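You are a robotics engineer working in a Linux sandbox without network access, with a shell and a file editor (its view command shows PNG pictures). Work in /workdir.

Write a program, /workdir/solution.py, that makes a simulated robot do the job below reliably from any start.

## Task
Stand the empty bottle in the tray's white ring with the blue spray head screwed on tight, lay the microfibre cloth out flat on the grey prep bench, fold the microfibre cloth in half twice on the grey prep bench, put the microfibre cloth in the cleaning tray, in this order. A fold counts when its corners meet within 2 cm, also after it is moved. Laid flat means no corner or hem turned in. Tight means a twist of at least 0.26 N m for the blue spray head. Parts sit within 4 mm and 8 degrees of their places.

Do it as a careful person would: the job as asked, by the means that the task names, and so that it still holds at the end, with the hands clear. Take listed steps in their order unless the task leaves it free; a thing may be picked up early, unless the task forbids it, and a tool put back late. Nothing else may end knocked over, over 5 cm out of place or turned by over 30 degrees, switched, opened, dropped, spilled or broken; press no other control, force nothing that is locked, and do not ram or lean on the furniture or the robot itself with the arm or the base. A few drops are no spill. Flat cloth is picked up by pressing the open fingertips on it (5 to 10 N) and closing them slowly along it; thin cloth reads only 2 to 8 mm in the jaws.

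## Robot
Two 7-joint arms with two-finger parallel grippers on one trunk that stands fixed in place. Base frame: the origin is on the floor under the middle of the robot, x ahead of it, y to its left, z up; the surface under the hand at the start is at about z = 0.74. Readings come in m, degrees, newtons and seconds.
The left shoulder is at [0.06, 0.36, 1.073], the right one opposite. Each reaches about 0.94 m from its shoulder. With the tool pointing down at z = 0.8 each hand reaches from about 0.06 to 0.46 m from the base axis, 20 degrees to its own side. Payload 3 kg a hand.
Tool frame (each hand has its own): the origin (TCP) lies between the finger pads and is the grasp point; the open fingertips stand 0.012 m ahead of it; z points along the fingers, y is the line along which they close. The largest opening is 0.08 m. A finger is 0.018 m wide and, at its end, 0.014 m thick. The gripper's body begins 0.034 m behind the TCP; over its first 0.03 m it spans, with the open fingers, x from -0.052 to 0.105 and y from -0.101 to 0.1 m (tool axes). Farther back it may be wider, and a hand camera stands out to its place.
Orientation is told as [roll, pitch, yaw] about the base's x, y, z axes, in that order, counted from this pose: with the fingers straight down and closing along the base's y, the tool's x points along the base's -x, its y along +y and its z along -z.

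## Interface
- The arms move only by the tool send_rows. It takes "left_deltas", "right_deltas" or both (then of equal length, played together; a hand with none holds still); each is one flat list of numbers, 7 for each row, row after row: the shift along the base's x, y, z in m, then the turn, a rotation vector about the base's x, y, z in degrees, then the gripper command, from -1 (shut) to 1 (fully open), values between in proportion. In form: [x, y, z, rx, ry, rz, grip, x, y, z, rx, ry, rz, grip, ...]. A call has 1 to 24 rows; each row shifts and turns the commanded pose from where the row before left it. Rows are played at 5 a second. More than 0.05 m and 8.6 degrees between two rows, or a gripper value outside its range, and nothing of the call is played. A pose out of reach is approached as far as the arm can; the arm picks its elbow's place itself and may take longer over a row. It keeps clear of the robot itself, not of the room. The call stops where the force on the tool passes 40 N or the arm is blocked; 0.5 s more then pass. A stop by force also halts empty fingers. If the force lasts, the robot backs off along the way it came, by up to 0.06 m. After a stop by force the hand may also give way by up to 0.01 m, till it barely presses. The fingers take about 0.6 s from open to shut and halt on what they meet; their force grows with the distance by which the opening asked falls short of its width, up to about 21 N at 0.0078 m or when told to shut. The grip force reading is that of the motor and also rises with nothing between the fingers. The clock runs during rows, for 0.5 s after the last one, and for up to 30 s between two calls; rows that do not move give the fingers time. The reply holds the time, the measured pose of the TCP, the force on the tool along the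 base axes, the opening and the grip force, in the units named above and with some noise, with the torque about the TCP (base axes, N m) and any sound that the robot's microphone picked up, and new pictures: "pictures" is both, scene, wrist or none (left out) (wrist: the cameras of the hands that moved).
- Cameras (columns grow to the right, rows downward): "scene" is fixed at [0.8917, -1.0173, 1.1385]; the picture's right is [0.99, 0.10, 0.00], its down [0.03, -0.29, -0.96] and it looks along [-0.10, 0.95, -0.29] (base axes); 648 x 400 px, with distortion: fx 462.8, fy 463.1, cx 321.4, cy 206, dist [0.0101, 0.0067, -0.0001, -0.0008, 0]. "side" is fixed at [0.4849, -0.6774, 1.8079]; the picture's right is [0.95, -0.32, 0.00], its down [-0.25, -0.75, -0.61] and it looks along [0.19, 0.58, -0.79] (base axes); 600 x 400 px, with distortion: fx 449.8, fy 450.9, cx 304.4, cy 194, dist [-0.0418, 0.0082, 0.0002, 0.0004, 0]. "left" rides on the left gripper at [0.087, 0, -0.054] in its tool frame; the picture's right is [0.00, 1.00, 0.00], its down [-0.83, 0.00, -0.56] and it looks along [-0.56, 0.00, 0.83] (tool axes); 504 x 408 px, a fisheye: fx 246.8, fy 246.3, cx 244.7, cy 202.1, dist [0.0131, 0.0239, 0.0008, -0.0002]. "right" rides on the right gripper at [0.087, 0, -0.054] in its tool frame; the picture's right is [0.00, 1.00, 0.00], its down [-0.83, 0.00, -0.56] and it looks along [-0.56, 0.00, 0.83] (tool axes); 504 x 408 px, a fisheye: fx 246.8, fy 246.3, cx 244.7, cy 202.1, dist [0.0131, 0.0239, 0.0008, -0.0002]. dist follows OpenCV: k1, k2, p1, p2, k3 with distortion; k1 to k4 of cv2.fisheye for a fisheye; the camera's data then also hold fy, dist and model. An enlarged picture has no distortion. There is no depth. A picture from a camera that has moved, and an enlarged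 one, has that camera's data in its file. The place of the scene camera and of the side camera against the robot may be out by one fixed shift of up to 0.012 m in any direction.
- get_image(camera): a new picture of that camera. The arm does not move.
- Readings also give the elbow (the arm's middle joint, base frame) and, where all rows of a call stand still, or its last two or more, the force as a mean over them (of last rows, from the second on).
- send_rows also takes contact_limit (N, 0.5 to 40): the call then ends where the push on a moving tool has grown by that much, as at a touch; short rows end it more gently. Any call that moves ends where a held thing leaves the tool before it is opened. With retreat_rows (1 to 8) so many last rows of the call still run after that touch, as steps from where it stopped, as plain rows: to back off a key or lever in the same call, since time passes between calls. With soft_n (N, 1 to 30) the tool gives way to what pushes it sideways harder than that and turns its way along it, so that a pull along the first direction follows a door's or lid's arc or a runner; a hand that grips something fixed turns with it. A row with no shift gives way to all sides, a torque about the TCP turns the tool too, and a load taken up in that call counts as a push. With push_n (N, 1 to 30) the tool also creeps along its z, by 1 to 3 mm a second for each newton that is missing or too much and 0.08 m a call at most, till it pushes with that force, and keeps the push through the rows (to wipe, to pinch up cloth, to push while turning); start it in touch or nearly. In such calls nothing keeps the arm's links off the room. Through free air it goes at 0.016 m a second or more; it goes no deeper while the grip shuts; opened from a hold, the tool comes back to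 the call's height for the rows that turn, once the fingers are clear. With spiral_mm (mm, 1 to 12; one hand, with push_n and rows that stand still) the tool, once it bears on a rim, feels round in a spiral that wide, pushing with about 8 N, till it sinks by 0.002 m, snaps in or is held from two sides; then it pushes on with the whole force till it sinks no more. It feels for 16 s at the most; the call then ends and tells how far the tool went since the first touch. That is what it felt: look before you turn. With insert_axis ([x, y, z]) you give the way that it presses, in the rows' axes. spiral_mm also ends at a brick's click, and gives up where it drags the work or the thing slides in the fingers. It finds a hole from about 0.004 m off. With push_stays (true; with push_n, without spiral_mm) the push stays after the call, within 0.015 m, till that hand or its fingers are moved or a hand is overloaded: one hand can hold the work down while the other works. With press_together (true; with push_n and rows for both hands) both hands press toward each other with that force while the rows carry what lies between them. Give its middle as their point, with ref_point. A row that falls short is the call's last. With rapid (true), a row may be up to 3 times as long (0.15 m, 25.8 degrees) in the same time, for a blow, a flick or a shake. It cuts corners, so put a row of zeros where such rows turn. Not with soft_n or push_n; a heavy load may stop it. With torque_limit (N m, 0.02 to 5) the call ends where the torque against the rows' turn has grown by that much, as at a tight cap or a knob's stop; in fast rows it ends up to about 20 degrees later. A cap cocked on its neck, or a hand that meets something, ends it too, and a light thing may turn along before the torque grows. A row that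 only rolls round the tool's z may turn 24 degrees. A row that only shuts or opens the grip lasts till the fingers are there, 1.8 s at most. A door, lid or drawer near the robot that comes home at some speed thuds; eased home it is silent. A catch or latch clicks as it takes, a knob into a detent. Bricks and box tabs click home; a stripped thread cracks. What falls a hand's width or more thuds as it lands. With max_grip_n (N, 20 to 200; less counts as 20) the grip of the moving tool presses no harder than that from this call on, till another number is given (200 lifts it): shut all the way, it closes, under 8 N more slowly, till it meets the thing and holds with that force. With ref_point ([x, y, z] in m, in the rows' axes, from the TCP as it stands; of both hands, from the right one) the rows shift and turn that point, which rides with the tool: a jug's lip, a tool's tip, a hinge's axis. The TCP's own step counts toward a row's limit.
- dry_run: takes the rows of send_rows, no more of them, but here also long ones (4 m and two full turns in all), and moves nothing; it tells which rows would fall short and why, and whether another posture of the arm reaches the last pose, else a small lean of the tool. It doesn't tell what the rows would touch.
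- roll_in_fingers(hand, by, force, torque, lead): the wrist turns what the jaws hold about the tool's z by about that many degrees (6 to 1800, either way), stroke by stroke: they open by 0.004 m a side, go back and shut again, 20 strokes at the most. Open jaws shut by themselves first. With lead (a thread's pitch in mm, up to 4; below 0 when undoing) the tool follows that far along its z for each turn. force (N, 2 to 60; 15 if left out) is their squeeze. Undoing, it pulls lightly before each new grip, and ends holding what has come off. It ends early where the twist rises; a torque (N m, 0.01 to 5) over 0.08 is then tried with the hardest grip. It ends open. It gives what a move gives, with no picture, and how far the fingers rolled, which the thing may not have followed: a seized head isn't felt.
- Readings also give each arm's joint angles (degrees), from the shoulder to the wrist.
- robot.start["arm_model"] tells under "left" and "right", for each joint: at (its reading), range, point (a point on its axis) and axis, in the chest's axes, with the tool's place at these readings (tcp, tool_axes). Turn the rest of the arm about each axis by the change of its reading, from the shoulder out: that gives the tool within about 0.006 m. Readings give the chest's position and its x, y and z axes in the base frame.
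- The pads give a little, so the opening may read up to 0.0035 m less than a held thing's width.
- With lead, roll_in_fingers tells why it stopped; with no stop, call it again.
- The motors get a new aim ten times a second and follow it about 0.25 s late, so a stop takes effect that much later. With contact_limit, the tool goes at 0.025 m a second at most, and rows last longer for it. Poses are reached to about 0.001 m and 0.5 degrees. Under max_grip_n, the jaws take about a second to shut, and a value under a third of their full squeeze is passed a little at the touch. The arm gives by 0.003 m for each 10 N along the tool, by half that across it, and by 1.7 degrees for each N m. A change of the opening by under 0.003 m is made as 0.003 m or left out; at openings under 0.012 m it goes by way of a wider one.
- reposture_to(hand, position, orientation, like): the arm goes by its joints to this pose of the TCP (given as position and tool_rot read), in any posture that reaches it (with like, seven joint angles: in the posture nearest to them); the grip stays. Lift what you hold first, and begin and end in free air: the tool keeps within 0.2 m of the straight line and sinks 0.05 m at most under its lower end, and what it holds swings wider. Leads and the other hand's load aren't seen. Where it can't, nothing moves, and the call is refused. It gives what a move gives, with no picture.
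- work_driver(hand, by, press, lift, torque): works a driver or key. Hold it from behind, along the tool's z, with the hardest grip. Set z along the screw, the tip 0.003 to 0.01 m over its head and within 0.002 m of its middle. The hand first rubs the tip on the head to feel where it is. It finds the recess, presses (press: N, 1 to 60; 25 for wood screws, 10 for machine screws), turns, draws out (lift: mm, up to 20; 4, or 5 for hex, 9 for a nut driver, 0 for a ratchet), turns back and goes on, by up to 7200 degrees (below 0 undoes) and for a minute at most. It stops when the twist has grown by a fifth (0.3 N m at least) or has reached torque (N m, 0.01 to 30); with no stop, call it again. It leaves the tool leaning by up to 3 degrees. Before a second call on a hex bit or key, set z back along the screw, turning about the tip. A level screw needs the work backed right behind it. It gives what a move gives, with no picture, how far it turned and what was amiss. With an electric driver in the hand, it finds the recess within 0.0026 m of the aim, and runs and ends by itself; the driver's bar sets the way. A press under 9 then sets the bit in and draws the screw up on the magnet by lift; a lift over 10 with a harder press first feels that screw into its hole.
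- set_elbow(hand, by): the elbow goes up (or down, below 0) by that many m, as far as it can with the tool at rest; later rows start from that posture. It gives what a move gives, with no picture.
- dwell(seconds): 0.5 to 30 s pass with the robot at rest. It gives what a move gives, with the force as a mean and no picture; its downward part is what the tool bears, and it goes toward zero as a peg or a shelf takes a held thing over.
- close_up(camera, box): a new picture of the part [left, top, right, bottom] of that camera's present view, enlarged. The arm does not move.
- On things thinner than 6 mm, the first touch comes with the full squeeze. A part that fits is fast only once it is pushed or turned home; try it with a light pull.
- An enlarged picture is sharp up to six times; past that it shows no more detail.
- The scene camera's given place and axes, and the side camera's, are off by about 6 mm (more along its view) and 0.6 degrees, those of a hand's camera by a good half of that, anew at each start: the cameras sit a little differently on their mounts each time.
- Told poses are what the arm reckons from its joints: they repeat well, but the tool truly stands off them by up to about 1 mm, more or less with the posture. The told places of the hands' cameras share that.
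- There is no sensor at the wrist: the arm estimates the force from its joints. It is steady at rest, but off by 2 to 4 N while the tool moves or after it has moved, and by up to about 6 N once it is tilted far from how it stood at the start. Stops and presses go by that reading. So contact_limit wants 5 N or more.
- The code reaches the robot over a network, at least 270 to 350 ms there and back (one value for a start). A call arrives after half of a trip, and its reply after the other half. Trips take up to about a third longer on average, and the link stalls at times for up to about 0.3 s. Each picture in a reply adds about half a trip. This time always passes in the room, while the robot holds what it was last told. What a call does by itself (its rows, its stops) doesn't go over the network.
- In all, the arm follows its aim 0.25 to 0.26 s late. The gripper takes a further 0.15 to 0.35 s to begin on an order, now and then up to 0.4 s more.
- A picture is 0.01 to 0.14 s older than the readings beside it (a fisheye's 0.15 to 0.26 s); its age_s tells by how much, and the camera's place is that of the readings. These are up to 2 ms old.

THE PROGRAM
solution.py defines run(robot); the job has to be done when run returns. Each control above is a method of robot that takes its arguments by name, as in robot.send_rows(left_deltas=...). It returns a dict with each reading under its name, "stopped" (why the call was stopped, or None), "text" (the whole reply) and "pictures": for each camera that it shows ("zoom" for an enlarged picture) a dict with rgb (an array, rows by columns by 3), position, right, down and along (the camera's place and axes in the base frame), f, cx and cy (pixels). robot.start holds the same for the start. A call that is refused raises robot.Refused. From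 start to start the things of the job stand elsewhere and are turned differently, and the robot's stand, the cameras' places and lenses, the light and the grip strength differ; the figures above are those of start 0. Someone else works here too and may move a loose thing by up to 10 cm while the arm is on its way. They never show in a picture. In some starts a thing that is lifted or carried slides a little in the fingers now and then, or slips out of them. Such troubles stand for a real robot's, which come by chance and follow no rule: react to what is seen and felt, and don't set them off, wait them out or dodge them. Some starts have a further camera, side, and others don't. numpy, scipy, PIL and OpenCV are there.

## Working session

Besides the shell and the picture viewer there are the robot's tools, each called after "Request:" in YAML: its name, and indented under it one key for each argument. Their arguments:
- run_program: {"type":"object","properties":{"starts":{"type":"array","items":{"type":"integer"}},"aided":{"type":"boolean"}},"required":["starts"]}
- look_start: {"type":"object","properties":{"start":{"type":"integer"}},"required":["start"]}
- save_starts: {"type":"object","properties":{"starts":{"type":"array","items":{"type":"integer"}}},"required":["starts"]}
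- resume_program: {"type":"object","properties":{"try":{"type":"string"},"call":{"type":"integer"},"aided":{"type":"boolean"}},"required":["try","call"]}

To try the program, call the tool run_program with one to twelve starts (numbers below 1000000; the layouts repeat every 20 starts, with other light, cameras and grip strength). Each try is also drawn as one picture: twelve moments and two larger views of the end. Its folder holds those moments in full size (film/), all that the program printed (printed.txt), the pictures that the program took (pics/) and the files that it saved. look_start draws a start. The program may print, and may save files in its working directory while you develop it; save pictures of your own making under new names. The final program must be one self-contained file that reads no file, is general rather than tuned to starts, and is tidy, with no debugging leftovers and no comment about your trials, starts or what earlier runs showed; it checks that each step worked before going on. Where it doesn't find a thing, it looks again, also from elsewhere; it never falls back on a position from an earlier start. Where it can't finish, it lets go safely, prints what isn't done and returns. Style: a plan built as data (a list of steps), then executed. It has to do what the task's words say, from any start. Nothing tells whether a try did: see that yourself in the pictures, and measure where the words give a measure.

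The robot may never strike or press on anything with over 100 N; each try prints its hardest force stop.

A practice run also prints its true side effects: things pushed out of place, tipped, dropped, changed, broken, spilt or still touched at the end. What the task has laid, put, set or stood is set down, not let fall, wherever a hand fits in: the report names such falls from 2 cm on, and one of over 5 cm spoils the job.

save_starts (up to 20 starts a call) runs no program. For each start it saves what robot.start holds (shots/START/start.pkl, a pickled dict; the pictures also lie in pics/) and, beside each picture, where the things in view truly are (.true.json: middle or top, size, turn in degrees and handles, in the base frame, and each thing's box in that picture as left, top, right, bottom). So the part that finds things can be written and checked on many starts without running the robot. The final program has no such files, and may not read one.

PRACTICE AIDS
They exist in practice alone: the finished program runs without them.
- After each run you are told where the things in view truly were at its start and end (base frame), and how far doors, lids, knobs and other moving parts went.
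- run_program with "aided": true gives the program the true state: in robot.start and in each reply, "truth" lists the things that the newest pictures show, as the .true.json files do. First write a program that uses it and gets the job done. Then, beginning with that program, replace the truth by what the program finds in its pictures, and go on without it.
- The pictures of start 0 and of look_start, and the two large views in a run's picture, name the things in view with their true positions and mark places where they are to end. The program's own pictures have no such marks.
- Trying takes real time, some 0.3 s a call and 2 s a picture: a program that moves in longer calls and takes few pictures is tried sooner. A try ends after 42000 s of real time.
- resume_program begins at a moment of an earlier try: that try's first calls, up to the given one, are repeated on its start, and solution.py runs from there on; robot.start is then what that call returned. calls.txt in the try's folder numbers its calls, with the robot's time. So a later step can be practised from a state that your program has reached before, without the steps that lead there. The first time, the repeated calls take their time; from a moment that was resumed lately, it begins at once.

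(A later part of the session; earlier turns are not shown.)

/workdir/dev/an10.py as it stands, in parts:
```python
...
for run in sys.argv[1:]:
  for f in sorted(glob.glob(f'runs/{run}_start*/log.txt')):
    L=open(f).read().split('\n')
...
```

Request:
run_program:
  starts: [225,226,227,228,229,230,231,232,233,234,235,242]
  aided: true

```text
start 225: the program ran to its end; ended at 641 s after 276 calls; force stops 0; side effects: kit cloth is still touched; picture: runs/052_start225/film.png
truly, at the start (base frame, m): empty spray bottle middle [0.541, 0.063, 0.822], turned -113.0 degrees; blue spray head middle [0.586, -0.081, 0.844], turned -94.0 degrees; microfibre cloth middle [0.379, -0.143, 0.761], its own corners [[0.336, -0.037, 0.747], [0.357, -0.18, 0.742], [0.337, -0.129, 0.804], [0.458, -0.043, 0.742]], 30% lying open; grey prep bench top [0.615, 0.2, 0.74], turned -90.0 degrees; kit tray top [0.393, 0.51, 0.744], turned -90.0 degrees; new spray trigger middle [0.587, -0.062, 0.902], turned to -0.0 degrees (shut 0.0, open 22.0); steel stand middle [0.585, -0.087, 0.816], turned -94.0 degrees; cleaning tray middle [0.425, 0.51, 0.753], turned -90.0 degrees
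truly, at the end (base frame, m): empty spray bottle middle [0.532, 0.551, 0.826], turned -110.0 degrees; blue spray head middle [0.538, 0.551, 0.86], turned 180.0 degrees; microfibre cloth middle [0.423, 0.106, 0.747], its own corners [[0.32, 0.138, 0.743], [0.349, -0.063, 0.76], [0.574, 0.008, 0.745], [0.449, 0.316, 0.742]], 70% lying open; grey prep bench top [0.615, 0.2, 0.74], turned -90.0 degrees; kit tray top [0.393, 0.51, 0.744], turned -90.0 degrees; new spray trigger middle [0.557, 0.551, 0.918], turned to -0.0 degrees (shut 0.0, open 22.0); steel stand middle [0.585, -0.087, 0.816], turned -94.0 degrees; cleaning tray middle [0.425, 0.51, 0.753], turned -90.0 degrees
truly, parts that move: new spray trigger turns from 0 (shut) to 22 (open) degrees: -0 at the start, -0 to -0 on the way, -0 at the end
flat t378 open 1.0
fold1 [12 11] 19.0
fold_again t444 xy 13 3d 17
Could not put the cloth in the tray: corners of the cloth lie 20 mm apart
time cap

start 226: the program ran to its end; ended at 641 s after 277 calls; force stops 0; side effects: kit cloth is still touched; picture: runs/052_start226/film.png
truly, at the start (base frame, m): empty spray bottle middle [0.538, -0.001, 0.822], turned -89.0 degrees; blue spray head middle [0.59, -0.098, 0.844], turned -120.0 degrees; microfibre cloth middle [0.379, -0.193, 0.761], its own corners [[0.336, -0.087, 0.747], [0.357, -0.23, 0.742], [0.337, -0.179, 0.804], [0.458, -0.093, 0.742]], 30% lying open; grey prep bench top [0.615, 0.15, 0.74], turned -90.0 degrees; kit tray top [0.393, 0.46, 0.744], turned -90.0 degrees; new spray trigger middle [0.6, -0.081, 0.902], turned to -0.0 degrees (shut 0.0, open 22.0); steel stand middle [0.587, -0.103, 0.816], turned -120.0 degrees; cleaning tray middle [0.425,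 0.46, 0.753], turned -90.0 degrees
truly, at the end (base frame, m): empty spray bottle middle [0.533, 0.501, 0.826], turned -86.0 degrees; blue spray head middle [0.539, 0.501, 0.864], turned -180.0 degrees; microfibre cloth middle [0.392, -0.241, 0.752], its own corners [[0.369, -0.373, 0.769], [0.387, -0.376, 0.782], [0.364, -0.136, 0.776], [0.34, -0.131, 0.742]], 30% lying open; grey prep bench top [0.615, 0.15, 0.74], turned -90.0 degrees; kit tray top [0.393, 0.46, 0.744], turned -90.0 degrees; steel stand middle [0.587, -0.103, 0.816], turned -120.0 degrees; new spray trigger middle [0.558, 0.501, 0.922], turned to -0.0 degrees (shut 0.0, open 22.0); cleaning tray middle [0.425, 0.46, 0.753], turned -90.0 degrees
truly, parts that move: new spray trigger turns from 0 (shut) to 22 (open) degrees: -0 at the start, -0 to -0 on the way, -0 at the end
flat t244 open 0.99
Could not fold the cloth in half: corners of the cloth lie 19 mm apart
flat t480 open 0.98
fold1 [13 15] 22.0
Could not fold the cloth in half again: corners of the cloth lie 22 mm apart
time cap

start 227: the program ran to its end; ended at 202 s after 161 calls; force stops 0; side effects: kit head on the floor; picture: runs/052_start227/film.png
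truly, at the start (base frame, m): empty spray bottle middle [0.643, 0.117, 0.822], turned -70.0 degrees; blue spray head middle [0.67, 0.006, 0.844], turned -58.0 degrees; microfibre cloth middle [0.479, -0.093, 0.761], its own corners [[0.436, 0.013, 0.747], [0.457, -0.13, 0.742], [0.437, -0.079, 0.804], [0.558, 0.007, 0.742]], 30% lying open; grey prep bench top [0.715, 0.25, 0.74], turned -90.0 degrees; kit tray top [0.493, 0.56, 0.744], turned -90.0 degrees; new spray trigger middle [0.66, 0.022, 0.902], turned to -0.0 degrees (shut 0.0, open 22.0); steel stand middle [0.673, 0.001, 0.816], turned -58.0 degrees; cleaning tray middle [0.525, 0.56, 0.753], turned -90.0 degrees
truly, at the end (base frame, m): empty spray bottle middle [0.614, 0.192, 0.822], turned -66.0 degrees; blue spray head middle [0.248, 0.28, 0.089], turned -164.0 degrees; microfibre cloth middle [0.479, -0.093, 0.761], its own corners [[0.436, 0.013, 0.747], [0.457, -0.13, 0.742], [0.437, -0.079, 0.804], [0.558, 0.007, 0.742]], 30% lying open; grey prep bench top [0.715, 0.25, 0.74], turned -90.0 degrees; kit tray top [0.493, 0.56, 0.744], turned -90.0 degrees
truly, parts that move: new spray trigger turns from 0 (shut) to 22 (open) degrees: -0 at the start, -0 to -0 on the way, -0 at the end
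Could not set the spray head on the bottle: stopped in row 10 (right hand): the held thing left the tool; the commanded pose is now the measured one
Could not find the bottle and the spray head: the bottle or its head cannot be found
Could not find the bottle and the spray head: the bottle or its head cannot be found
Could not find the bottle and the spray head: the bottle or its head cannot be found
Could not find the bottle and the spray head: the bottle or its head cannot be found
Not done: find the bottle and the spray head; hold the bottle; set the spray head on the bottle; screw the spray head tight; find the bottle again; stand the bottle in the ring; lay the cloth out flat; fold the cloth in half; fold the cloth in half again; put the cloth in the tray; take the hands clear

start 228: the program ran to its end; ended at 148 s after 98 calls; force stops 0; side effects: none; picture: runs/052_start228/film.png
truly, at the start (base frame, m): empty spray bottle middle [0.532, -0.016, 0.822], turned -99.0 degrees; blue spray head middle [0.542, -0.103, 0.844], turned -84.0 degrees; microfibre cloth middle [0.379, -0.193, 0.761], its own corners [[0.336, -0.087, 0.747], [0.357, -0.23, 0.742], [0.337, -0.179, 0.804], [0.458, -0.093, 0.742]], 30% lying open; grey prep bench top [0.615, 0.15, 0.74], turned -90.0 degrees; kit tray top [0.393, 0.46, 0.744], turned -90.0 degrees; new spray trigger middle [0.54, -0.084, 0.902], turned to -0.0 degrees (shut 0.0, open 22.0); steel stand middle [0.543, -0.109, 0.816], turned -84.0 degrees
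truly, at the end (base frame, m): empty spray bottle middle [0.532, -0.016, 0.822], turned -99.0 degrees; blue spray head middle [0.542, -0.103, 0.844], turned -84.0 degrees; microfibre cloth middle [0.379, -0.193, 0.761], its own corners [[0.336, -0.087, 0.747], [0.357, -0.23, 0.742], [0.337, -0.179, 0.804], [0.458, -0.093, 0.742]], 30% lying open; grey prep bench top [0.615, 0.15, 0.74], turned -90.0 degrees; kit tray top [0.393, 0.46, 0.744], turned -90.0 degrees; new spray trigger middle [0.54, -0.084, 0.902], turned to -0.0 degrees (shut 0.0, open 22.0); steel stand middle [0.543, -0.109, 0.816], turned -84.0 degrees; cleaning tray middle [0.425, 0.46, 0.753], turned -90.0 degrees
truly, parts that move: new spray trigger turns from 0 (shut) to 22 (open) degrees: -0 at the start, -0 to -0 on the way, -0 at the end
Could not find the bottle and the spray head: the pictures of the spray head disagree
Could not find the bottle and the spray head: the pictures of the spray head disagree
Could not find the bottle and the spray head: the pictures of the spray head disagree
Could not find the bottle and the spray head: the pictures of the spray head disagree
Not done: find the bottle and the spray head; hold the bottle; set the spray head on the bottle; screw the spray head tight; find the bottle again; stand the bottle in the ring; lay the cloth out flat; fold the cloth in half; fold the cloth in half again; put the cloth in the tray; take the hands clear

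start 229: the program ran to its end; ended at 248 s after 147 calls; force stops 0; side effects: none; picture: runs/052_start229/film.png
truly, at the start (base frame, m): empty spray bottle middle [0.56, -0.019, 0.822], turned -94.0 degrees; blue spray head middle [0.52, -0.12, 0.844], turned -72.0 degrees; microfibre cloth middle [0.379, -0.243, 0.761], its own corners [[0.336, -0.137, 0.747], [0.357, -0.28, 0.742], [0.337, -0.229, 0.804], [0.458, -0.143, 0.742]], 30% lying open; grey prep bench top [0.615, 0.1, 0.74], turned -90.0 degrees; kit tray top [0.393, 0.41, 0.744], turned -90.0 degrees; new spray trigger middle [0.514, -0.102, 0.902], turned to -0.0 degrees (shut 0.0, open 22.0); steel stand middle [0.522, -0.126, 0.816], turned -72.0 degrees
truly, at the end (base frame, m): empty spray bottle middle [0.534, 0.538, 0.778], turned -32.0 degrees; blue spray head middle [0.529, 0.571, 0.77], turned -3.0 degrees; microfibre cloth middle [0.379, -0.243, 0.761], its own corners [[0.336, -0.137, 0.747], [0.357, -0.28, 0.742], [0.337, -0.229, 0.804], [0.458, -0.143, 0.742]], 30% lying open; grey prep bench top [0.615, 0.1, 0.74], turned -90.0 degrees; kit tray top [0.396, 0.412, 0.744], turned -90.0 degrees; new spray trigger middle [0.513, 0.628, 0.757], turned to -0.0 degrees (shut 0.0, open 22.0); cleaning tray middle [0.428, 0.412, 0.753], turned -90.0 degrees; steel stand middle [0.522, -0.126, 0.816], turned -72.0 degrees
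truly, parts that move: new spray trigger turns from 0 (shut) to 22 (open) degrees: -0 at the start, -0 to -0 on the way, -0 at the end
Could not stand the bottle in the ring: the bottle does not go into the ring
Could not find the bottle again: the spray head is not where it was
Could not find the bottle again: the spray head is not where it was
Could not find the bottle again: the spray head is not where it was
Not done: find the bottle again; stand the bottle in the ring; lay the cloth out flat; fold the cloth in half; fold the cloth in half again; put the cloth in the tray; take the hands clear

start 230: the program ran to its end; ended at 642 s after 282 calls; force stops 1, the hardest at 40 N; side effects: none; picture: runs/052_start230/film.png
truly, at the start (base frame, m): empty spray bottle middle [0.639, -0.02, 0.822], turned -97.0 degrees; blue spray head middle [0.578, -0.148, 0.844], turned -74.0 degrees; microfibre cloth middle [0.429, -0.243, 0.761], its own corners [[0.386, -0.137, 0.747], [0.407, -0.28, 0.742], [0.387, -0.229, 0.804], [0.508, -0.143, 0.742]], 30% lying open; grey prep bench top [0.665, 0.1, 0.74], turned -90.0 degrees; kit tray top [0.443, 0.41, 0.744], turned -90.0 degrees; new spray trigger middle [0.573, -0.129, 0.902], turned to -0.0 degrees (shut 0.0, open 22.0); steel stand middle [0.58, -0.154, 0.816], turned -74.0 degrees
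truly, at the end (base frame, m): empty spray bottle middle [0.581, 0.45, 0.826], turned 68.0 degrees; blue spray head middle [0.575, 0.45, 0.86], turned 1.0 degrees; microfibre cloth middle [0.62, 0.108, 0.746], its own corners [[0.688, 0.247, 0.744], [0.692, 0.231, 0.76], [0.701, -0.017, 0.762], [0.71, -0.008, 0.743]], 51% lying open; grey prep bench top [0.665, 0.1, 0.74], turned -90.0 degrees; kit tray top [0.442, 0.41, 0.744], turned -90.0 degrees; new spray trigger middle [0.556, 0.449, 0.918], turned to -0.0 degrees (shut 0.0, open 22.0); cleaning tray middle [0.474, 0.41, 0.753], turned -90.0 degrees; steel stand middle [0.58, -0.154, 0.816], turned -74.0 degrees
truly, parts that move: new spray trigger turns from 0 (shut) to 22 (open) degrees: -0 at the start, -0 to -0 on the way, -0 at the end
Could not lay the cloth out flat: stopped in row 3 (left hand): the force on the tool passed its limit at 40 N (the readings are from after the stop); the commanded pose is now the measured one
Could not lay the cloth out flat: the right hand has no hold of the cloth
Could not lay the cloth out flat: stopped in row 8 (right hand): the arm was blocked; the commanded pose is now the measured one
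flat t598 open 1.0
fold1 [16 13] 23.0
time cap

start 231: the program ran to its end; ended at 644 s after 282 calls; force stops 0; side effects: kit cloth is still touched; picture: runs/052_start231/film.png
truly, at the start (base frame, m): empty spray bottle middle [0.552, -0.03, 0.822], turned -101.0 degrees; blue spray head middle [0.577, -0.16, 0.844], turned -87.0 degrees; microfibre cloth middle [0.379, -0.243, 0.761], its own corners [[0.336, -0.137, 0.747], [0.357, -0.28, 0.742], [0.337, -0.229, 0.804], [0.458, -0.143, 0.742]], 30% lying open; grey prep bench top [0.615, 0.1, 0.74], turned -90.0 degrees; kit tray top [0.393, 0.41, 0.744], turned -90.0 degrees; new spray trigger middle [0.576, -0.141, 0.902], turned to -0.0 degrees (shut 0.0, open 22.0); steel stand middle [0.577, -0.166, 0.816], turned -87.0 degrees; cleaning tray middle [0.425, 0.41, 0.753], turned -90.0 degrees
truly, at the end (base frame, m): empty spray bottle middle [0.532, 0.45, 0.826], turned -104.0 degrees; blue spray head middle [0.538, 0.45, 0.86], turned -180.0 degrees; microfibre cloth middle [0.36, -0.349, 0.754], its own corners [[0.33, -0.259, 0.748], [0.482, -0.331, 0.753], [0.37, -0.34, 0.742], [0.333, -0.261, 0.744]], 28% lying open; grey prep bench top [0.615, 0.1, 0.74], turned -90.0 degrees; kit tray top [0.393, 0.41, 0.744], turned -90.0 degrees; new spray trigger middle [0.557, 0.45, 0.918], turned to -0.0 degrees (shut 0.0, open 22.0); steel stand middle [0.577, -0.166, 0.816], turned -87.0 degrees; cleaning tray middle [0.425, 0.41, 0.753], turned -90.0 degrees
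truly, parts that move: new spray trigger turns from 0 (shut) to 22 (open) degrees: -0 at the start, -0 to -0 on the way, -0 at the end
flat t279 open 1.0
Could not fold the cloth in half: stopped in row 3 (left hand): the held thing left the tool; the commanded pose is now the measured one
flat t385 open 0.99
Could not fold the cloth in half: stopped in row 3 (left hand): the held thing left the tool; the commanded pose is now the measured one
flat t422 open 1.0
fold1 [ 8 12] 14.0
fold_again t513 xy 22 3d 29
Could not put the cloth in the tray: corners of the cloth lie 19 mm apart
time cap

start 232: the program ran to its end; ended at 648 s after 270 calls; force stops 0; side effects: none; picture: runs/052_start232/film.png
truly, at the start (base frame, m): empty spray bottle middle [0.569, 0.061, 0.822], turned -91.0 degrees; blue spray head middle [0.586, -0.066, 0.844], turned -111.0 degrees; microfibre cloth middle [0.379, -0.143, 0.761], its own corners [[0.336, -0.037, 0.747], [0.357, -0.18, 0.742], [0.337, -0.129, 0.804], [0.458, -0.043, 0.742]], 30% lying open; grey prep bench top [0.615, 0.2, 0.74], turned -90.0 degrees; kit tray top [0.393, 0.51, 0.744], turned -90.0 degrees; new spray trigger middle [0.593, -0.048, 0.902], turned to -0.0 degrees (shut 0.0, open 22.0); steel stand middle [0.584, -0.072, 0.816], turned -111.0 degrees
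truly, at the end (base frame, m): empty spray bottle middle [0.532, 0.549, 0.826], turned -69.0 degrees; blue spray head middle [0.538, 0.549, 0.86], turned -180.0 degrees; microfibre cloth middle [0.4, 0.125, 0.752], its own corners [[0.439, 0.188, 0.742], [0.348, -0.078, 0.747], [0.493, 0.048, 0.742], [0.44, 0.325, 0.755]], 40% lying open; grey prep bench top [0.615, 0.2, 0.74], turned -90.0 degrees; kit tray top [0.393, 0.51, 0.744], turned -90.0 degrees; cleaning tray middle [0.425, 0.51, 0.753], turned -90.0 degrees; new spray trigger middle [0.557, 0.549, 0.918], turned to -0.0 degrees (shut 0.0, open 22.0); steel stand middle [0.584, -0.072, 0.816], turned -111.0 degrees
truly, parts that move: new spray trigger turns from 0 (shut) to 22 (open) degrees: -0 at the start, -0 to -0 on the way, -0 at the end
flat t338 open 1.0
Could not fold the cloth in half: corners of the cloth lie 20 mm apart
Could not lay the cloth out flat: no corner of the doubled cloth lies free
time cap

start 233: the program ran to its end; ended at 641 s after 278 calls; force stops 0; side effects: kit cloth is still touched; picture: runs/052_start233/film.png
truly, at the start (base frame, m): empty spray bottle middle [0.588, -0.02, 0.822], turned -98.0 degrees; blue spray head middle [0.588, -0.13, 0.844], turned -63.0 degrees; microfibre cloth middle [0.429, -0.243, 0.761], its own corners [[0.386, -0.137, 0.747], [0.407, -0.28, 0.742], [0.387, -0.229, 0.804], [0.508, -0.143, 0.742]], 30% lying open; grey prep bench top [0.665, 0.1, 0.74], turned -90.0 degrees; kit tray top [0.443, 0.41, 0.744], turned -90.0 degrees; new spray trigger middle [0.58, -0.113, 0.902], turned to -0.0 degrees (shut 0.0, open 22.0); steel stand middle [0.591, -0.135, 0.816], turned -63.0 degrees; cleaning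 tray middle [0.475, 0.41, 0.753], turned -90.0 degrees
truly, at the end (base frame, m): empty spray bottle middle [0.584, 0.449, 0.826], turned 55.0 degrees; blue spray head middle [0.578, 0.449, 0.86], turned 0.0 degrees; microfibre cloth middle [0.376, -0.267, 0.753], its own corners [[0.442, -0.279, 0.766], [0.463, -0.3, 0.774], [0.35, -0.149, 0.742], [0.249, -0.153, 0.753]], 38% lying open; grey prep bench top [0.665, 0.1, 0.74], turned -90.0 degrees; kit tray top [0.443, 0.41, 0.744], turned -90.0 degrees; steel stand middle [0.591, -0.135, 0.816], turned -63.0 degrees; cleaning tray middle [0.475, 0.41, 0.753], turned -90.0 degrees
truly, parts that move: new spray trigger turns from 0 (shut) to 22 (open) degrees: -0 at the start, -0 to -0 on the way, -0 at the end
Could not lay the cloth out flat: stopped in row 9 (right hand): the arm was blocked; the commanded pose is now the measured one
flat t551 open 0.99
Could not fold the cloth in half: corners of the cloth lie 25 mm apart
time cap

start 234: the program ran to its end; ended at 640 s after 276 calls; force stops 2, the hardest at 51 N; side effects: kit cloth is still touched; picture: runs/052_start234/film.png
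truly, at the start (base frame, m): empty spray bottle middle [0.549, 0.023, 0.822], turned -85.0 degrees; blue spray head middle [0.577, -0.067, 0.844], turned -94.0 degrees; microfibre cloth middle [0.379, -0.193, 0.761], its own corners [[0.336, -0.087, 0.747], [0.357, -0.23, 0.742], [0.337, -0.179, 0.804], [0.458, -0.093, 0.742]], 30% lying open; grey prep bench top [0.615, 0.15, 0.74], turned -90.0 degrees; kit tray top [0.393, 0.46, 0.744], turned -90.0 degrees; new spray trigger middle [0.578, -0.048, 0.902], turned to -0.0 degrees (shut 0.0, open 22.0); steel stand middle [0.577, -0.073, 0.816], turned -94.0 degrees; cleaning tray middle [0.425, 0.46, 0.753], turned -90.0 degrees
truly, at the end (base frame, m): empty spray bottle middle [0.532, 0.5, 0.826], turned -82.0 degrees; blue spray head middle [0.538, 0.5, 0.86], turned 180.0 degrees; microfibre cloth middle [0.625, 0.195, 0.746], its own corners [[0.714, 0.07, 0.754], [0.713, 0.077, 0.742], [0.688, 0.331, 0.749], [0.695, 0.326, 0.756]], 50% lying open; grey prep bench top [0.615, 0.15, 0.74], turned -90.0 degrees; kit tray top [0.393, 0.46, 0.744], turned -90.0 degrees; cleaning tray middle [0.425, 0.46, 0.753], turned -90.0 degrees; new spray trigger middle [0.557, 0.5, 0.918], turned to -0.0 degrees (shut 0.0, open 22.0); steel stand middle [0.577, -0.073, 0.816], turned -94.0 degrees
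truly, parts that move: new spray trigger turns from 0 (shut) to 22 (open) degrees: -0 at the start, -0 to -0 on the way, -0 at the end
flat t332 open 1.0
fold1 [ 8 11] 21.0
Could not fold the cloth in half again: corners of the cloth lie 22 mm apart
flat t588 open 0.98
fold1 [8 6] 16.0
time cap

start 235: the program ran to its end; ended at 642 s after 281 calls; force stops 0; side effects: none; picture: runs/052_start235/film.png
truly, at the start (base frame, m): empty spray bottle middle [0.637, -0.012, 0.822], turned -104.0 degrees; blue spray head middle [0.589, -0.13, 0.844], turned -95.0 degrees; microfibre cloth middle [0.429, -0.243, 0.761], its own corners [[0.386, -0.137, 0.747], [0.407, -0.28, 0.742], [0.387, -0.229, 0.804], [0.508, -0.143, 0.742]], 30% lying open; grey prep bench top [0.665, 0.1, 0.74], turned -90.0 degrees; kit tray top [0.443, 0.41, 0.744], turned -90.0 degrees; new spray trigger middle [0.591, -0.111, 0.902], turned to -0.0 degrees (shut 0.0, open 22.0); steel stand middle [0.589, -0.136, 0.816], turned -95.0 degrees
truly, at the end (base frame, m): empty spray bottle middle [0.582, 0.449, 0.826], turned -107.0 degrees; blue spray head middle [0.588, 0.449, 0.86], turned -180.0 degrees; microfibre cloth middle [0.619, 0.129, 0.745], its own corners [[0.703, -0.001, 0.753], [0.711, 0.013, 0.742], [0.688, 0.266, 0.751], [0.69, 0.256, 0.758]], 52% lying open; grey prep bench top [0.665, 0.1, 0.74], turned -90.0 degrees; kit tray top [0.443, 0.41, 0.744], turned -90.0 degrees; steel stand middle [0.589, -0.136, 0.816], turned -95.0 degrees; new spray trigger middle [0.607, 0.449, 0.918], turned to -0.0 degrees (shut 0.0, open 22.0); cleaning tray middle [0.475, 0.41, 0.753], turned -90.0 degrees
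truly, parts that move: new spray trigger turns from 0 (shut) to 22 (open) degrees: -0 at the start, -0 to -0 on the way, -0 at the end
flat t361 open 1.0
fold1 [14 18] 21.0
Could not fold the cloth in half again: corners of the cloth lie 18 mm apart
flat t612 open 0.99
time cap

start 242: the program ran to its end; ended at 451 s after 207 calls; force stops 1, the hardest at 40 N; side effects: none; picture: runs/052_start242/film.png
truly, at the start (base frame, m): empty spray bottle middle [0.721, 0.084, 0.822], turned -57.0 degrees; blue spray head middle [0.739, -0.025, 0.844], turned -77.0 degrees; microfibre cloth middle [0.529, -0.143, 0.761], its own corners [[0.486, -0.037, 0.747], [0.507, -0.18, 0.742], [0.487, -0.129, 0.804], [0.608, -0.043, 0.742]], 30% lying open; grey prep bench top [0.765, 0.2, 0.74], turned -90.0 degrees; kit tray top [0.543, 0.51, 0.744], turned -90.0 degrees; new spray trigger middle [0.734, -0.007, 0.902], turned to -0.0 degrees (shut 0.0, open 22.0); steel stand middle [0.74, -0.031, 0.816], turned -77.0 degrees
truly, at the end (base frame, m): empty spray bottle middle [0.682, 0.551, 0.826], turned -70.0 degrees; blue spray head middle [0.688, 0.551, 0.86], turned 180.0 degrees; microfibre cloth middle [0.552, 0.531, 0.753], its own corners [[0.623, 0.464, 0.75], [0.627, 0.469, 0.746], [0.631, 0.478, 0.761], [0.631, 0.463, 0.749]], 26% lying open; grey prep bench top [0.765, 0.2, 0.74], turned -90.0 degrees; kit tray top [0.543, 0.51, 0.744], turned -90.0 degrees; new spray trigger middle [0.707, 0.551, 0.918], turned to -0.0 degrees (shut 0.0, open 22.0); cleaning tray middle [0.575, 0.51, 0.753], turned -90.0 degrees
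truly, parts that move: new spray trigger turns from 0 (shut) to 22 (open) degrees: -0 at the start, -0 to -0 on the way, -0 at the end
flat t333 open 0.99
fold1 [13 13] 20.0
fold_again t399 xy 15 3d 22
stow_cloth t446 xy 16 3d 19
Done.
```

```bash
cd /workdir; grep -H '^#[#S]' runs/052_start*/log.txt | grep -v notflat | sed 's#runs/052_start##; s#/log.txt##'
```

```text
225:#S flat skew -7.4 lays 1
225:#S flat skew -6.0 lays 2
225:#S flat skew 5.6 lays 3
225:## flat t378 1.0 ()
225:## f1 t417 (-2 -12 17 3) (-1 -11 23 11) top23 d168 b270 a1 est 1 9
225:## f2 t444 z2 (-2 -12 7) (4 -9 7) (1 1 18) xy 13 3d 17 top36 d171 b141 a0 est 14
225:## slid t463 z2 (-2 -12 7) (4 -9 7) (1 1 17) xy 13 3d 16 top33 d172 b140 a-3 est
225:## tray FAILED t491 z6 (-4 -8 12) (4 -6 11) (5 9 21) xy 19 3d 21 top35 d184 b148 a-3 est 20
226:#S flat skew 5.1 lays 0
226:## flat t244 0.99 ()
226:## f1 FAILED t284 (-8 -17 13 2) (-5 -13 19 2) top19 d168 b270 a4 est 19 17
226:#S flat skew 0.9 lays 0
226:## flat t480 0.98 ()
226:## f1 t512 (-3 -13 17 2) (8 -13 18 2) top20 d170 b269 a-1 est 3 16
226:## f2 FAILED t543 z2 (-1 -13 5) (2 -14 7) (-16 -2 31) xy 21 3d 33 top39 d171 b139 a0 est 22
230:#S flat skew -0.4 lays 0
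230:#S flat skew 4.7 lays 1
230:## flat t598 1.0 ()
230:## f1 t636 (-9 -9 22 3) (3 -16 20 4) top23 d167 b270 a3 est 14 14
231:#S flat skew 4.7 lays 0
231:## flat t279 1.0 ()
231:## f1 FAILED t298 (-265 9 61 2) (-287 -4 52 3) top61 d335 b256 a2 est
231:#S flat skew -6.3 lays 1
231:#S flat skew 1.8 lays 2
231:## flat t385 0.99 ()
231:## f1 FAILED t405 (-277 6 48 5) (-336 -2 2 8) top61 d334 b255 a0 est
231:#S flat skew 9.6 lays 0
231:## flat t422 1.0 ()
231:## f1 t487 (3 -7 13 2) (9 -7 12 5) top20 d172 b270 a-4 est 4 13
231:## f2 t513 z2 (4 -7 8) (4 -13 13) (-11 4 29) xy 22 3d 29 top40 d173 b140 a-2 est 15
231:## slid t533 z2 (4 -7 8) (4 -13 13) (-10 3 28) xy 21 3d 28 top35 d174 b139 a-3 est
231:## tray FAILED t558 z6 (3 -2 11) (4 -4 17) (-3 13 29) xy 18 3d 26 top37 d183 b142 a2 est 19
232:#S flat skew -2.5 lays 1
232:#S flat skew 0.1 lays 2
232:## flat t338 1.0 ()
232:## f1 FAILED t380 (-2 -12 6 4) (7 -18 25 10) top25 d169 b268 a0 est 4 20
233:#S flat skew 5.1 lays 0
233:## flat t551 0.99 ()
233:## f1 FAILED t587 (-8 -25 7 6) (8 -16 19 2) top26 d169 b272 a3 est 25 19
234:#S flat skew -8.5 lays 1
234:#S flat skew 7.7 lays 2
234:## flat t332 1.0 ()
234:## f1 t367 (1 -8 21 2) (6 -10 21 9) top21 d169 b272 a6 est 3 12
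234:## f2 FAILED t398 z2 (4 -9 9) (8 -7 14) (-8 6 31) xy 21 3d 30 top42 d175 b139 a9 est 22
234:#S flat skew -7.2 lays 0
234:#S flat skew 5.6 lays 1
234:## flat t588 0.98 ()
234:## f1 t624 (1 -8 16 2) (1 -6 16 9) top20 d169 b268 a5 est 1 5
235:#S flat skew -7.1 lays 1
235:#S flat skew -0.2 lays 2
235:#S flat skew -1.9 lays 3
235:## flat t361 1.0 ()
235:## f1 t392 (-5 -13 5 6) (5 -17 20 9) top27 d168 b271 a5 est 17 14
235:## f2 FAILED t417 z2 (-9 -12 3) (6 -4 12) (-1 -3 17) xy 16 3d 18 top42 d177 b139 a7 est 18
235:#S flat skew -0.4 lays 0
235:#S flat skew 2.6 lays 1
235:## flat t612 0.99 ()
242:#S flat skew -8.6 lays 1
242:#S flat skew 4.1 lays 2
242:## flat t333 0.99 ()
242:## f1 t368 (-3 -13 15 2) (-1 -13 25 10) top25 d168 b268 a1 est 3 9
242:## f2 t399 z2 (-3 -12 6) (6 -12 3) (-1 1 19) xy 15 3d 22 top41 d174 b143 a3 est 15
242:## slid t415 z2 (-4 -12 6) (6 -13 3) (-1 1 18) xy 15 3d 21 top34 d174 b143 a-2 est
242:## tray t446 z6 (-4 -5 10) (4 -6 9) (4 9 21) xy 16 3d 19 top38 d186 b144 a-2 est 16
```

```bash
cd /workdir; echo 226; awk '/== set the spray/{p=1} /== find the bottle again/{p=0} p' runs/052_start226/log.txt | grep -v PIC | cut -c1-260; echo 227;  awk '/== set the spray/{p=1} /== find the bottle and/{if(p) exit} p' runs/052_start227/log.txt | grep -v PIC | cut -c1-260
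```

```text
226
== set the spray head on the bottle
65 take_head/go L(538 0 816) y88 w42.8 R(588 -102 970) y59 w80.0 T-0.45/0.02 b(538 -1 822) y-89 t0 h(590 -98 844) y-120 t0
   > see_head [ 587.6 -102.   919.5] [ 0.   0.  59.7]
68 set_head_on_neck/take_head L(539 1 816) y88 w42.8 R(588 -102 920) y59 w49.9 T-0.41/0.02 b(538 -1 822) y-89 t0 h(590 -98 844) y-120 t0
70 take_head/grip L(539 1 816) y88 w42.8 R(588 -102 920) y59 w18.7 T-0.44/0.01 b(538 -1 822) y-89 t0 h(590 -98 844) y-120 t0
73 set_head_on_neck L(539 0 816) y88 w42.8 R(539 -3 1082) y59 w19.1 T-0.45/-0.10 b(538 -1 822) y-89 t0 h(541 1 1007) y-120 t0
74 set_head_on_neck/feed_tube L(539 1 816) y88 w42.8 R(539 -3 1083) y59 w19.1 T-0.45/-0.05 b(538 -1 822) y-89 t0 h(541 1 1007) y-120 t0
76 feed_tube/lower_to_touch L(539 1 816) y88 w42.8 R(539 -3 1047) y59 w19.1 T-0.45/0.04 b(538 -1 822) y-89 t0 h(541 1 971) y-120 t0
82 feed_tube/lower_to_touch L(539 1 816) y89 w42.8 R(539 -2 945) y59 w19.1 T-0.39/-0.05 b(538 -1 822) y-89 t0 h(542 2 869) y-120 t0 stopped in row 23 (right hand): the force on the tool changed by as much as was asked; the commanded pose now lies on the row's 
88 set_head_on_neck/seat_collar L(539 1 816) y91 w42.8 R(539 1 937) y59 w19.1 T-0.42/-0.09 b(539 -1 822) y-89 t0 h(542 4 861) y-120 t0 the right tool went since the first touch: [0.0005, 0.0029, -0.0077] stopped in row 2 (right hand): it sank and bears again, 
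89 set_head_on_neck/seat_collar L(539 1 816) y90 w42.8 R(539 0 937) y59 w19.1 T-0.48/-0.19 b(539 -1 822) y-89 t0 h(542 4 861) y-120 t0
== screw the spray head tight
91 screw_head_tight/turn_head L(539 1 816) y89 w42.8 R(539 0 936) y26 w19.1 T-0.54/-0.14 b(539 -1 822) y-89 t0 h(544 1 861) y-153 t0 stopped in row 5 (right hand): the torque grew by the amount asked; the commanded pose is now the measured one
92 screw_head_tight/cinch L(539 1 816) y88 w42.8 R(539 0 936) y22 w19.1 T-0.59/-0.06 b(539 -1 822) y-89 t0 h(544 1 861) y-157 t0
93 screw_head_tight/cinch L(539 1 816) y88 w42.8 R(539 0 936) y18 w19.1 T-0.58/-0.16 b(539 -1 822) y-89 t0 h(544 1 861) y-162 t0
94 screw_head_tight/cinch L(539 1 816) y88 w42.8 R(539 0 936) y14 w19.1 T-0.60/0.14 b(539 -1 822) y-89 t0 h(545 0 861) y-166 t0
95 screw_head_tight/cinch L(539 1 816) y88 w42.8 R(539 0 936) y10 w19.1 T-0.55/-0.03 b(539 -1 822) y-89 t0 h(545 0 860) y-170 t0
96 screw_head_tight/cinch L(539 1 816) y88 w42.8 R(539 0 936) y6 w19.1 T-0.59/-0.03 b(539 -1 822) y-89 t0 h(545 0 860) y-174 t0
97 screw_head_tight/cinch L(539 1 816) y89 w42.8 R(539 0 936) y2 w19.1 T-0.58/0.07 b(539 -1 822) y-89 t0 h(545 -1 860) y-178 t0
98 screw_head_tight/cinch L(539 1 816) y88 w42.8 R(539 0 936) y-1 w19.1 T-0.58/0.07 b(539 -1 822) y-89 t0 h(545 -1 860) y178 t0
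100 screw_head_tight/cinch L(539 1 816) y88 w42.8 R(539 0 936) y-5 w19.1 T-0.57/-0.05 b(539 -1 822) y-89 t0 h(545 -2 860) y174 t0
   > cinch 0.37
103 screw_head_tight L(539 1 816) y89 w42.8 R(539 -1 1002) y-2 w80.0 T-0.58/-0.27 b(539 -1 822) y-89 t0 h(545 -1 860) y177 t0
106 release_bottle/go L(539 1 816) y88 w42.8 R(430 -360 1080) y29 w80.0 T-0.51/0.08 b(539 -1 822) y-89 t0 h(545 -1 860) y177 t0
114 screw_head_tight/release_bottle L(539 151 1000) y-45 w79.8 R(430 -360 1080) y29 w80.0 T-0.01/0.00 b(539 -1 822) y-89 t0 h(545 -2 860) y177 t0
227
== set the spray head on the bottle
66 take_head/go L(614 118 816) y85 w44.7 R(672 0 969) y122 w80.0 T0.17/-0.03 b(614 117 822) y-70 t0 h(670 6 844) y-58 t0
   > see_head [673.2   1.4 919.9] [  0.    0.  122.3]
68 set_head_on_neck/take_head L(614 118 816) y85 w44.7 R(674 1 920) y122 w49.9 T0.14/-0.12 b(614 117 822) y-70 t0 h(670 6 844) y-58 t0
70 take_head/grip L(614 118 816) y85 w44.7 R(674 1 920) y122 w18.8 T0.13/-0.13 b(614 117 822) y-70 t0 h(670 6 844) y-58 t0
73 set_head_on_neck L(614 118 816) y85 w44.7 R(638 66 1082) y122 w0.0 T0.02/-0.04 b(614 117 822) y-70 t0 h(521 79 828) y-175 t137 heard: thud stopped in row 10 (right hand): the held thing left the tool; the commanded pose is now the measured one
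!! Trouble('stopped in row 10 (right hand): the held thing left the tool; the commanded pose is now the measured one')
76 let_go L(614 118 816) y85 w44.7 R(638 66 1082) y122 w50.2 T0.03/-0.01 b(614 117 822) y-70 t0 h(248 280 89) y-164 t179 heard: thud, thud
77 let_go L(614 118 816) y85 w44.7 R(639 66 1132) y122 w50.2 T0.02/-0.11 b(614 117 822) y-70 t0 h(248 280 89) y-164 t179
78 let_go L(614 118 816) y85 w44.7 R(639 66 1132) y122 w50.2 T0.02/-0.13 b(614 117 822) y-70 t0 h(248 280 89) y-164 t179
82 release_bottle/go L(614 118 815) y85 w44.7 R(431 -360 1079) y30 w80.0 T0.05/-0.08 b(614 117 822) y-70 t0 h(248 280 89) y-164 t179
84 release_bottle/shift_bottle L(614 193 816) y85 w44.4 R(430 -360 1080) y30 w80.0 T0.17/-0.09 b(614 192 822) y-66 t0 h(248 280 89) y-164 t179
92 let_go/release_bottle L(614 343 1000) y-45 w80.0 R(431 -360 1080) y30 w80.0 T0.12/-0.05 b(614 192 822) y-66 t0 h(248 280 89) y-164 t179
```

```bash
cd /workdir; echo 229; awk '/== find the bottle again/{p=1} p' runs/052_start229/log.txt | grep -v PIC | cut -c1-230 | head -60; echo 228; head -40 runs/052_start228/log.txt | cut -c1-200
```

```text
229
== find the bottle again
129 look/go L(561 -19 1000) y-29 w79.4 R(430 -360 1080) y30 w80.0 T0.02/-0.09 b(560 -21 822) y-93 t0 h(566 -19 856) y-160 t0
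   > see_head [561.5 -20.5 928.3] [ 0.   0.  20.5]
== stand the bottle in the ring
134 take_head/go L(561 -21 978) y-159 w79.4 R(430 -360 1080) y30 w80.0 T-0.04/-0.07 b(560 -21 822) y-93 t0 h(566 -19 856) y-160 t0
   > see_head [562.  -20.7 928.5] [ 0.   0.  19.9]
138 stand_in_ring/take_head L(562 -21 929) y-160 w49.6 R(430 -360 1080) y30 w80.0 T-0.18/-0.09 b(560 -21 822) y-93 t0 h(566 -19 856) y-160 t0
140 take_head/grip L(562 -21 929) y-160 w19.0 R(430 -360 1080) y30 w80.0 T-0.19/-0.09 b(561 -22 822) y-93 t0 h(566 -20 856) y-160 t0
144 stand_in_ring L(534 371 967) y0 w19.0 R(430 -359 1080) y30 w80.0 T-0.10/-0.05 b(535 370 860) y67 t0 h(529 370 894) y0 t0
   > fit_ring [533.2 450.1]
   > see_bottle [535.6 369.7 773.7]
149 stand_in_ring L(534 450 972) y0 w19.0 R(430 -359 1080) y30 w80.0 T0.00/-0.11 b(535 449 864) y67 t0 h(529 449 898) y0 t0
151 stand_in_ring/lower_to_touch L(534 450 951) y0 w19.0 R(430 -359 1080) y30 w80.0 T-0.03/-0.16 b(535 449 843) y67 t0 h(529 449 877) y0 t0 stopped in row 7 (left hand): the force on the tool changed by as much as was asked; the c
153 stand_in_ring L(536 450 972) y0 w19.0 R(430 -359 1080) y30 w80.0 T-0.12/-0.08 b(538 450 865) y67 t0 h(532 450 899) y0 t0
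155 stand_in_ring/lower_to_touch L(536 450 951) y0 w19.0 R(430 -359 1080) y30 w80.0 T-0.01/0.00 b(537 450 844) y67 t0 h(531 450 878) y0 t0 stopped in row 7 (left hand): the force on the tool changed by as much as was asked; the co
157 stand_in_ring L(534 454 971) y0 w19.0 R(430 -359 1080) y30 w80.0 T-0.06/-0.05 b(535 453 864) y67 t0 h(529 454 898) y0 t0
159 stand_in_ring/lower_to_touch L(534 454 951) y0 w19.0 R(430 -360 1080) y30 w80.0 T-0.20/-0.03 b(535 453 844) y67 t0 h(529 453 878) y0 t0 stopped in row 6 (left hand): the force on the tool changed by as much as was asked; the c
160 stand_in_ring L(528 450 971) y0 w19.0 R(430 -360 1080) y30 w80.0 T0.00/0.00 b(529 450 864) y67 t0 h(523 450 898) y0 t0
163 stand_in_ring/lower_to_touch L(530 450 951) y0 w19.0 R(430 -359 1080) y30 w80.0 T0.14/-0.03 b(531 450 844) y67 t0 h(525 450 878) y0 t0 stopped in row 7 (left hand): the force on the tool changed by as much as was asked; the co
164 stand_in_ring L(532 446 972) y0 w19.0 R(430 -359 1080) y30 w80.0 T-0.06/-0.07 b(533 446 865) y67 t0 h(527 446 899) y0 t0
166 stand_in_ring/lower_to_touch L(533 447 951) y0 w19.0 R(430 -360 1080) y30 w80.0 T-0.13/-0.09 b(533 447 844) y67 t0 h(528 447 878) y0 t0 stopped in row 7 (left hand): the force on the tool changed by as much as was asked; the c
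168 stand_in_ring L(540 450 971) y0 w19.0 R(430 -359 1080) y30 w80.0 T0.01/-0.06 b(541 449 864) y67 t0 h(535 449 898) y0 t0
170 stand_in_ring/lower_to_touch L(540 450 951) y0 w19.0 R(430 -359 1080) y30 w80.0 T0.07/-0.04 b(540 449 844) y67 t1 h(534 449 878) y0 t1 stopped in row 6 (left hand): the force on the tool changed by as much as was asked; the co
172 stand_in_ring L(533 458 972) y0 w19.0 R(430 -359 1080) y30 w80.0 T-0.07/-0.09 b(534 457 865) y67 t0 h(528 457 899) y0 t0
174 stand_in_ring/lower_to_touch L(534 457 951) y0 w19.0 R(430 -360 1080) y30 w80.0 T0.17/-0.09 b(535 456 844) y67 t0 h(529 457 878) y0 t0 stopped in row 6 (left hand): the force on the tool changed by as much as was asked; the co
176 stand_in_ring L(525 451 972) y0 w19.0 R(430 -360 1080) y30 w80.0 T0.09/-0.07 b(525 451 864) y67 t1 h(520 451 898) y0 t1
178 stand_in_ring/lower_to_touch L(525 451 955) y0 w19.0 R(430 -360 1080) y30 w80.0 T0.01/-0.06 b(525 451 848) y67 t1 h(520 451 882) y0 t1 stopped in row 6 (left hand): the force on the tool changed by as much as was asked; the co
179 stand_in_ring L(533 441 971) y0 w19.0 R(430 -360 1080) y30 w80.0 T-0.02/-0.09 b(534 441 864) y67 t0 h(528 441 898) y0 t0
181 stand_in_ring/lower_to_touch L(533 442 955) y0 w19.0 R(430 -360 1080) y30 w80.0 T0.01/-0.07 b(534 441 848) y67 t0 h(528 441 882) y0 t0 stopped in row 5 (left hand): the force on the tool changed by as much as was asked; the co
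!! Trouble('the bottle does not go into the ring')
182 set_down/lower_to_touch L(533 442 955) y0 w19.0 R(430 -359 1080) y30 w80.0 T-0.07/-0.02 b(534 441 848) y67 t0 h(528 441 882) y0 t0 stopped in row 2 (left hand): the force on the tool changed by as much as was asked; the comman
185 let_go L(533 442 955) y0 w50.0 R(430 -360 1080) y30 w80.0 T-0.05/-0.02 b(535 447 847) y67 t5 h(529 450 881) y0 t5
187 let_go L(533 442 955) y0 w50.0 R(430 -360 1080) y30 w80.0 T-0.06/-0.02 b(535 447 847) y67 t5 h(529 450 881) y0 t5
188 let_go L(533 442 1005) y0 w50.0 R(430 -360 1080) y30 w80.0 T-0.03/-0.01 b(533 537 778) y-33 t101 h(530 571 772) y-5 t101 heard: thud
190 let_go L(533 442 1005) y0 w50.0 R(429 -360 1130) y30 w80.0 T-0.04/-0.05 b(534 538 778) y-32 t104 h(529 571 770) y-3 t104
191 let_go L(533 442 1005) y0 w50.0 R(429 -360 1130) y30 w80.0 T-0.04/-0.05 b(534 538 778) y-32 t104 h(529 571 770) y-3 t104
192 let_go L(533 442 1005) y0 w50.0 R(429 -360 1130) y30 w80.0 T-0.04/-0.04 b(534 538 778) y-32 t104 h(529 571 770) y-3 t104
== find the bottle again
195 look/go L(562 -21 1000) y-30 w80.0 R(429 -360 1130) y30 w80.0 T0.13/-0.02 b(534 538 778) y-32 t104 h(529 571 770) y-3 t104
199 search/go L(419 360 1150) y0 w80.0 R(480 -100 1150) y0 w80.0 T-0.03/0.03 b(534 538 778) y-32 t104 h(529 571 770) y-3 t104
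204 look/go L(467 533 1000) y-29 w80.0 R(480 -100 1150) y0 w80.0 T-0.12/0.00 b(534 538 778) y-32 t104 h(529 571 770) y-3 t104
!! Trouble('the spray head is not where it was')
207 let_go L(467 533 1000) y-29 w80.0 R(480 -100 1150) y0 w80.0 T-0.12/0.00 b(534 538 778) y-32 t104 h(529 571 770) y-3 t104
208 let_go L(467 533 1000) y-29 w80.0 R(480 -100 1150) y0 w80.0 T-0.12/-0.01 b(534 538 778) y-32 t104 h(529 571 770) y-3 t104
210 let_go L(466 533 1050) y-29 w80.0 R(480 -100 1150) y0 w80.0 T-0.14/-0.07 b(534 538 778) y-32 t104 h(529 571 770) y-3 t104
211 let_go L(467 534 1050) y-29 w80.0 R(480 -100 1200) y0 w80.0 T-0.15/-0.11 b(534 538 778) y-32 t104 h(529 571 770) y-3 t104
212 let_go L(467 534 1050) y-29 w80.0 R(480 -100 1200) y0 w80.0 T-0.14/-0.10 b(534 538 778) y-32 t104 h(529 571 770) y-3 t104
214 let_go L(467 534 1050) y-29 w80.0 R(480 -100 1200) y0 w80.0 T-0.15/-0.10 b(534 538 778) y-32 t104 h(529 571 770) y-3 t104
== find the bottle again
214 look/go L(467 534 1050) y-29 w80.0 R(480 -100 1200) y0 w80.0 T-0.15/-0.10 b(534 538 778) y-32 t104 h(529 571 770) y-3 t104
214 look/go L(467 534 1050) y-29 w80.0 R(480 -100 1200) y0 w80.0 T-0.15/-0.10 b(534 538 778) y-32 t104 h(529 571 770) y-3 t104
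214 look/go L(467 534 1050) y-29 w80.0 R(480 -100 1200) y0 w80.0 T-0.15/-0.10 b(534 538 778) y-32 t104 h(529 571 770) y-3 t104
214 look/go L(467 534 1050) y-29 w80.0 R(480 -100 1200) y0 w80.0 T-0.15/-0.10 b(534 538 778) y-32 t104 h(529 571 770) y-3 t104
216 search/go L(420 360 1150) y0 w80.0 R(480 -100 1150) y0 w80.0 T-0.03/-0.07 b(534 538 778) y-32 t104 h(529 571 770) y-3 t104
221 look/go L(467 533 1000) y-30 w80.0 R(480 -100 1150) y0 w80.0 T0.05/-0.08 b(534 538 778) y-32 t104 h(529 571 770) y-3 t104
!! Trouble('the spray head is not where it was')
224 let_go L(467 533 1000) y-30 w80.0 R(480 -100 1150) y0 w80.0 T0.01/-0.07 b(534 538 778) y-32 t104 h(529 571 770) y-3 t104
225 let_go L(467 533 1000) y-30 w80.0 R(480 -100 1150) y0 w80.0 T0.02/-0.07 b(534 538 778) y-32 t104 h(529 571 770) y-3 t104
227 let_go L(466 532 1050) y-30 w80.0 R(480 -100 1150) y0 w80.0 T-0.03/-0.08 b(534 538 778) y-32 t104 h(529 571 770) y-3 t104
228 let_go L(467 532 1050) y-30 w80.0 R(480 -100 1200) y0 w80.0 T-0.04/-0.05 b(534 538 778) y-32 t104 h(529 571 770) y-3 t104
228
== find the tray and its ring
2 search/go L(420 360 1150) y0 w80.1 R(480 -100 1150) y0 w80.1 T-0.10/0.06 b(532 -16 822) y-99 t0 h(542 -103 844) y-84 t0
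2 PIC 001_search scene
2 PIC 002_search right
2 PIC 003_search left
2 PIC 004_search side
9 travel_alone/go L(413 362 1063) y-80 w80.1 R(430 -360 1081) y30 w80.1 T0.04/0.19 b(532 -16 822) y-99 t0 h(542 -103 844) y-84 t0
9 PIC 005_see_tray left
13 find_tray/go L(533 501 1020) y-138 w80.1 R(430 -360 1081) y30 w80.1 T-0.02/0.21 b(532 -16 822) y-99 t0 h(542 -103 844) y-84 t0
13 PIC 006_sight_ring left
18 find_tray/go L(533 500 870) y-28 w80.1 R(430 -360 1081) y30 w80.1 T0.08/0.23 b(532 -16 822) y-99 t0 h(542 -103 844) y-84 t0
18 PIC 008_sight_ring left
23 find_tray/go L(534 501 950) y81 w80.1 R(430 -360 1081) y30 w80.1 T0.04/0.29 b(532 -16 822) y-99 t0 h(542 -103 844) y-84 t0
23 PIC 010_sight_ring left
   > fit_ring [532.8 500.8]
== find the bottle and the spray head
27 search/go L(420 360 1150) y0 w80.1 R(480 -100 1151) y0 w80.1 T-0.10/0.11 b(532 -16 822) y-99 t0 h(542 -103 844) y-84 t0
27 PIC 012_search scene
27 PIC 013_search right
27 PIC 014_search left
27 PIC 015_search side
34 travel_alone/go L(430 561 1080) y-29 w80.1 R(543 -109 1041) y-27 w80.1 T0.01/0.10 b(532 -16 822) y-99 t0 h(542 -103 844) y-84 t0
34 PIC 016_sight_head right
42 travel_alone/go L(430 562 1080) y-29 w80.1 R(542 -109 980) y172 w80.1 T-0.04/0.31 b(532 -16 822) y-99 t0 h(542 -103 844) y-84 t0
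42 PIC 018_sight_head right
46 travel_alone/go L(430 562 1080) y-29 w80.1 R(544 -106 1000) y72 w80.1 T-0.13/0.07 b(532 -16 822) y-99 t0 h(542 -103 844) y-84 t0
46 PIC 020_sight_head right
!! Trouble('the pictures of the spray head disagree')
50 let_go L(430 562 1080) y-29 w80.1 R(544 -106 1000) y72 w80.1 T-0.13/0.08 b(532 -16 822) y-99 t0 h(542 -103 844) y-84 t0
52 let_go L(430 562 1080) y-29 w80.1 R(544 -106 1000) y72 w80.1 T-0.13/0.07 b(532 -16 822) y-99 t0 h(542 -103 844) y-84 t0
54 let_go L(430 562 1130) y-29 w80.1 R(544 -106 1000) y72 w80.1 T0.02/0.08 b(532 -16 822) y-99 t0 h(542 -103 844) y-84 t0
55 let_go L(430 562 1130) y-29 w80.1 R(543 -106 1050) y72 w80.1 T0.03/0.09 b(532 -16 822) y-99 t0 h(542 -103 844) y-84 t0
56 let_go L(430 562 1130) y-29 w80.1 R(544 -106 1050) y72 w80.1 T0.03/0.09 b(532 -16 822) y-99 t0 h(542 -103 844) y-84 t0
57 let_go L(430 562 1130) y-29 w80.1 R(544 -106 1050) y72 w80.1 T0.03/0.10 b(532 -16 822) y-99 t0 h(542 -103 844) y-84 t0
== find the bottle and the spray head
60 search/go L(420 359 1150) y0 w80.1 R(480 -100 1151) y0 w80.1 T-0.01/0.18 b(532 -16 822) y-99 t0 h(542 -103 844) y-84 t0
60 PIC 022_search scene
60 PIC 023_search right
60 PIC 024_search left
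60 PIC 025_search side
```

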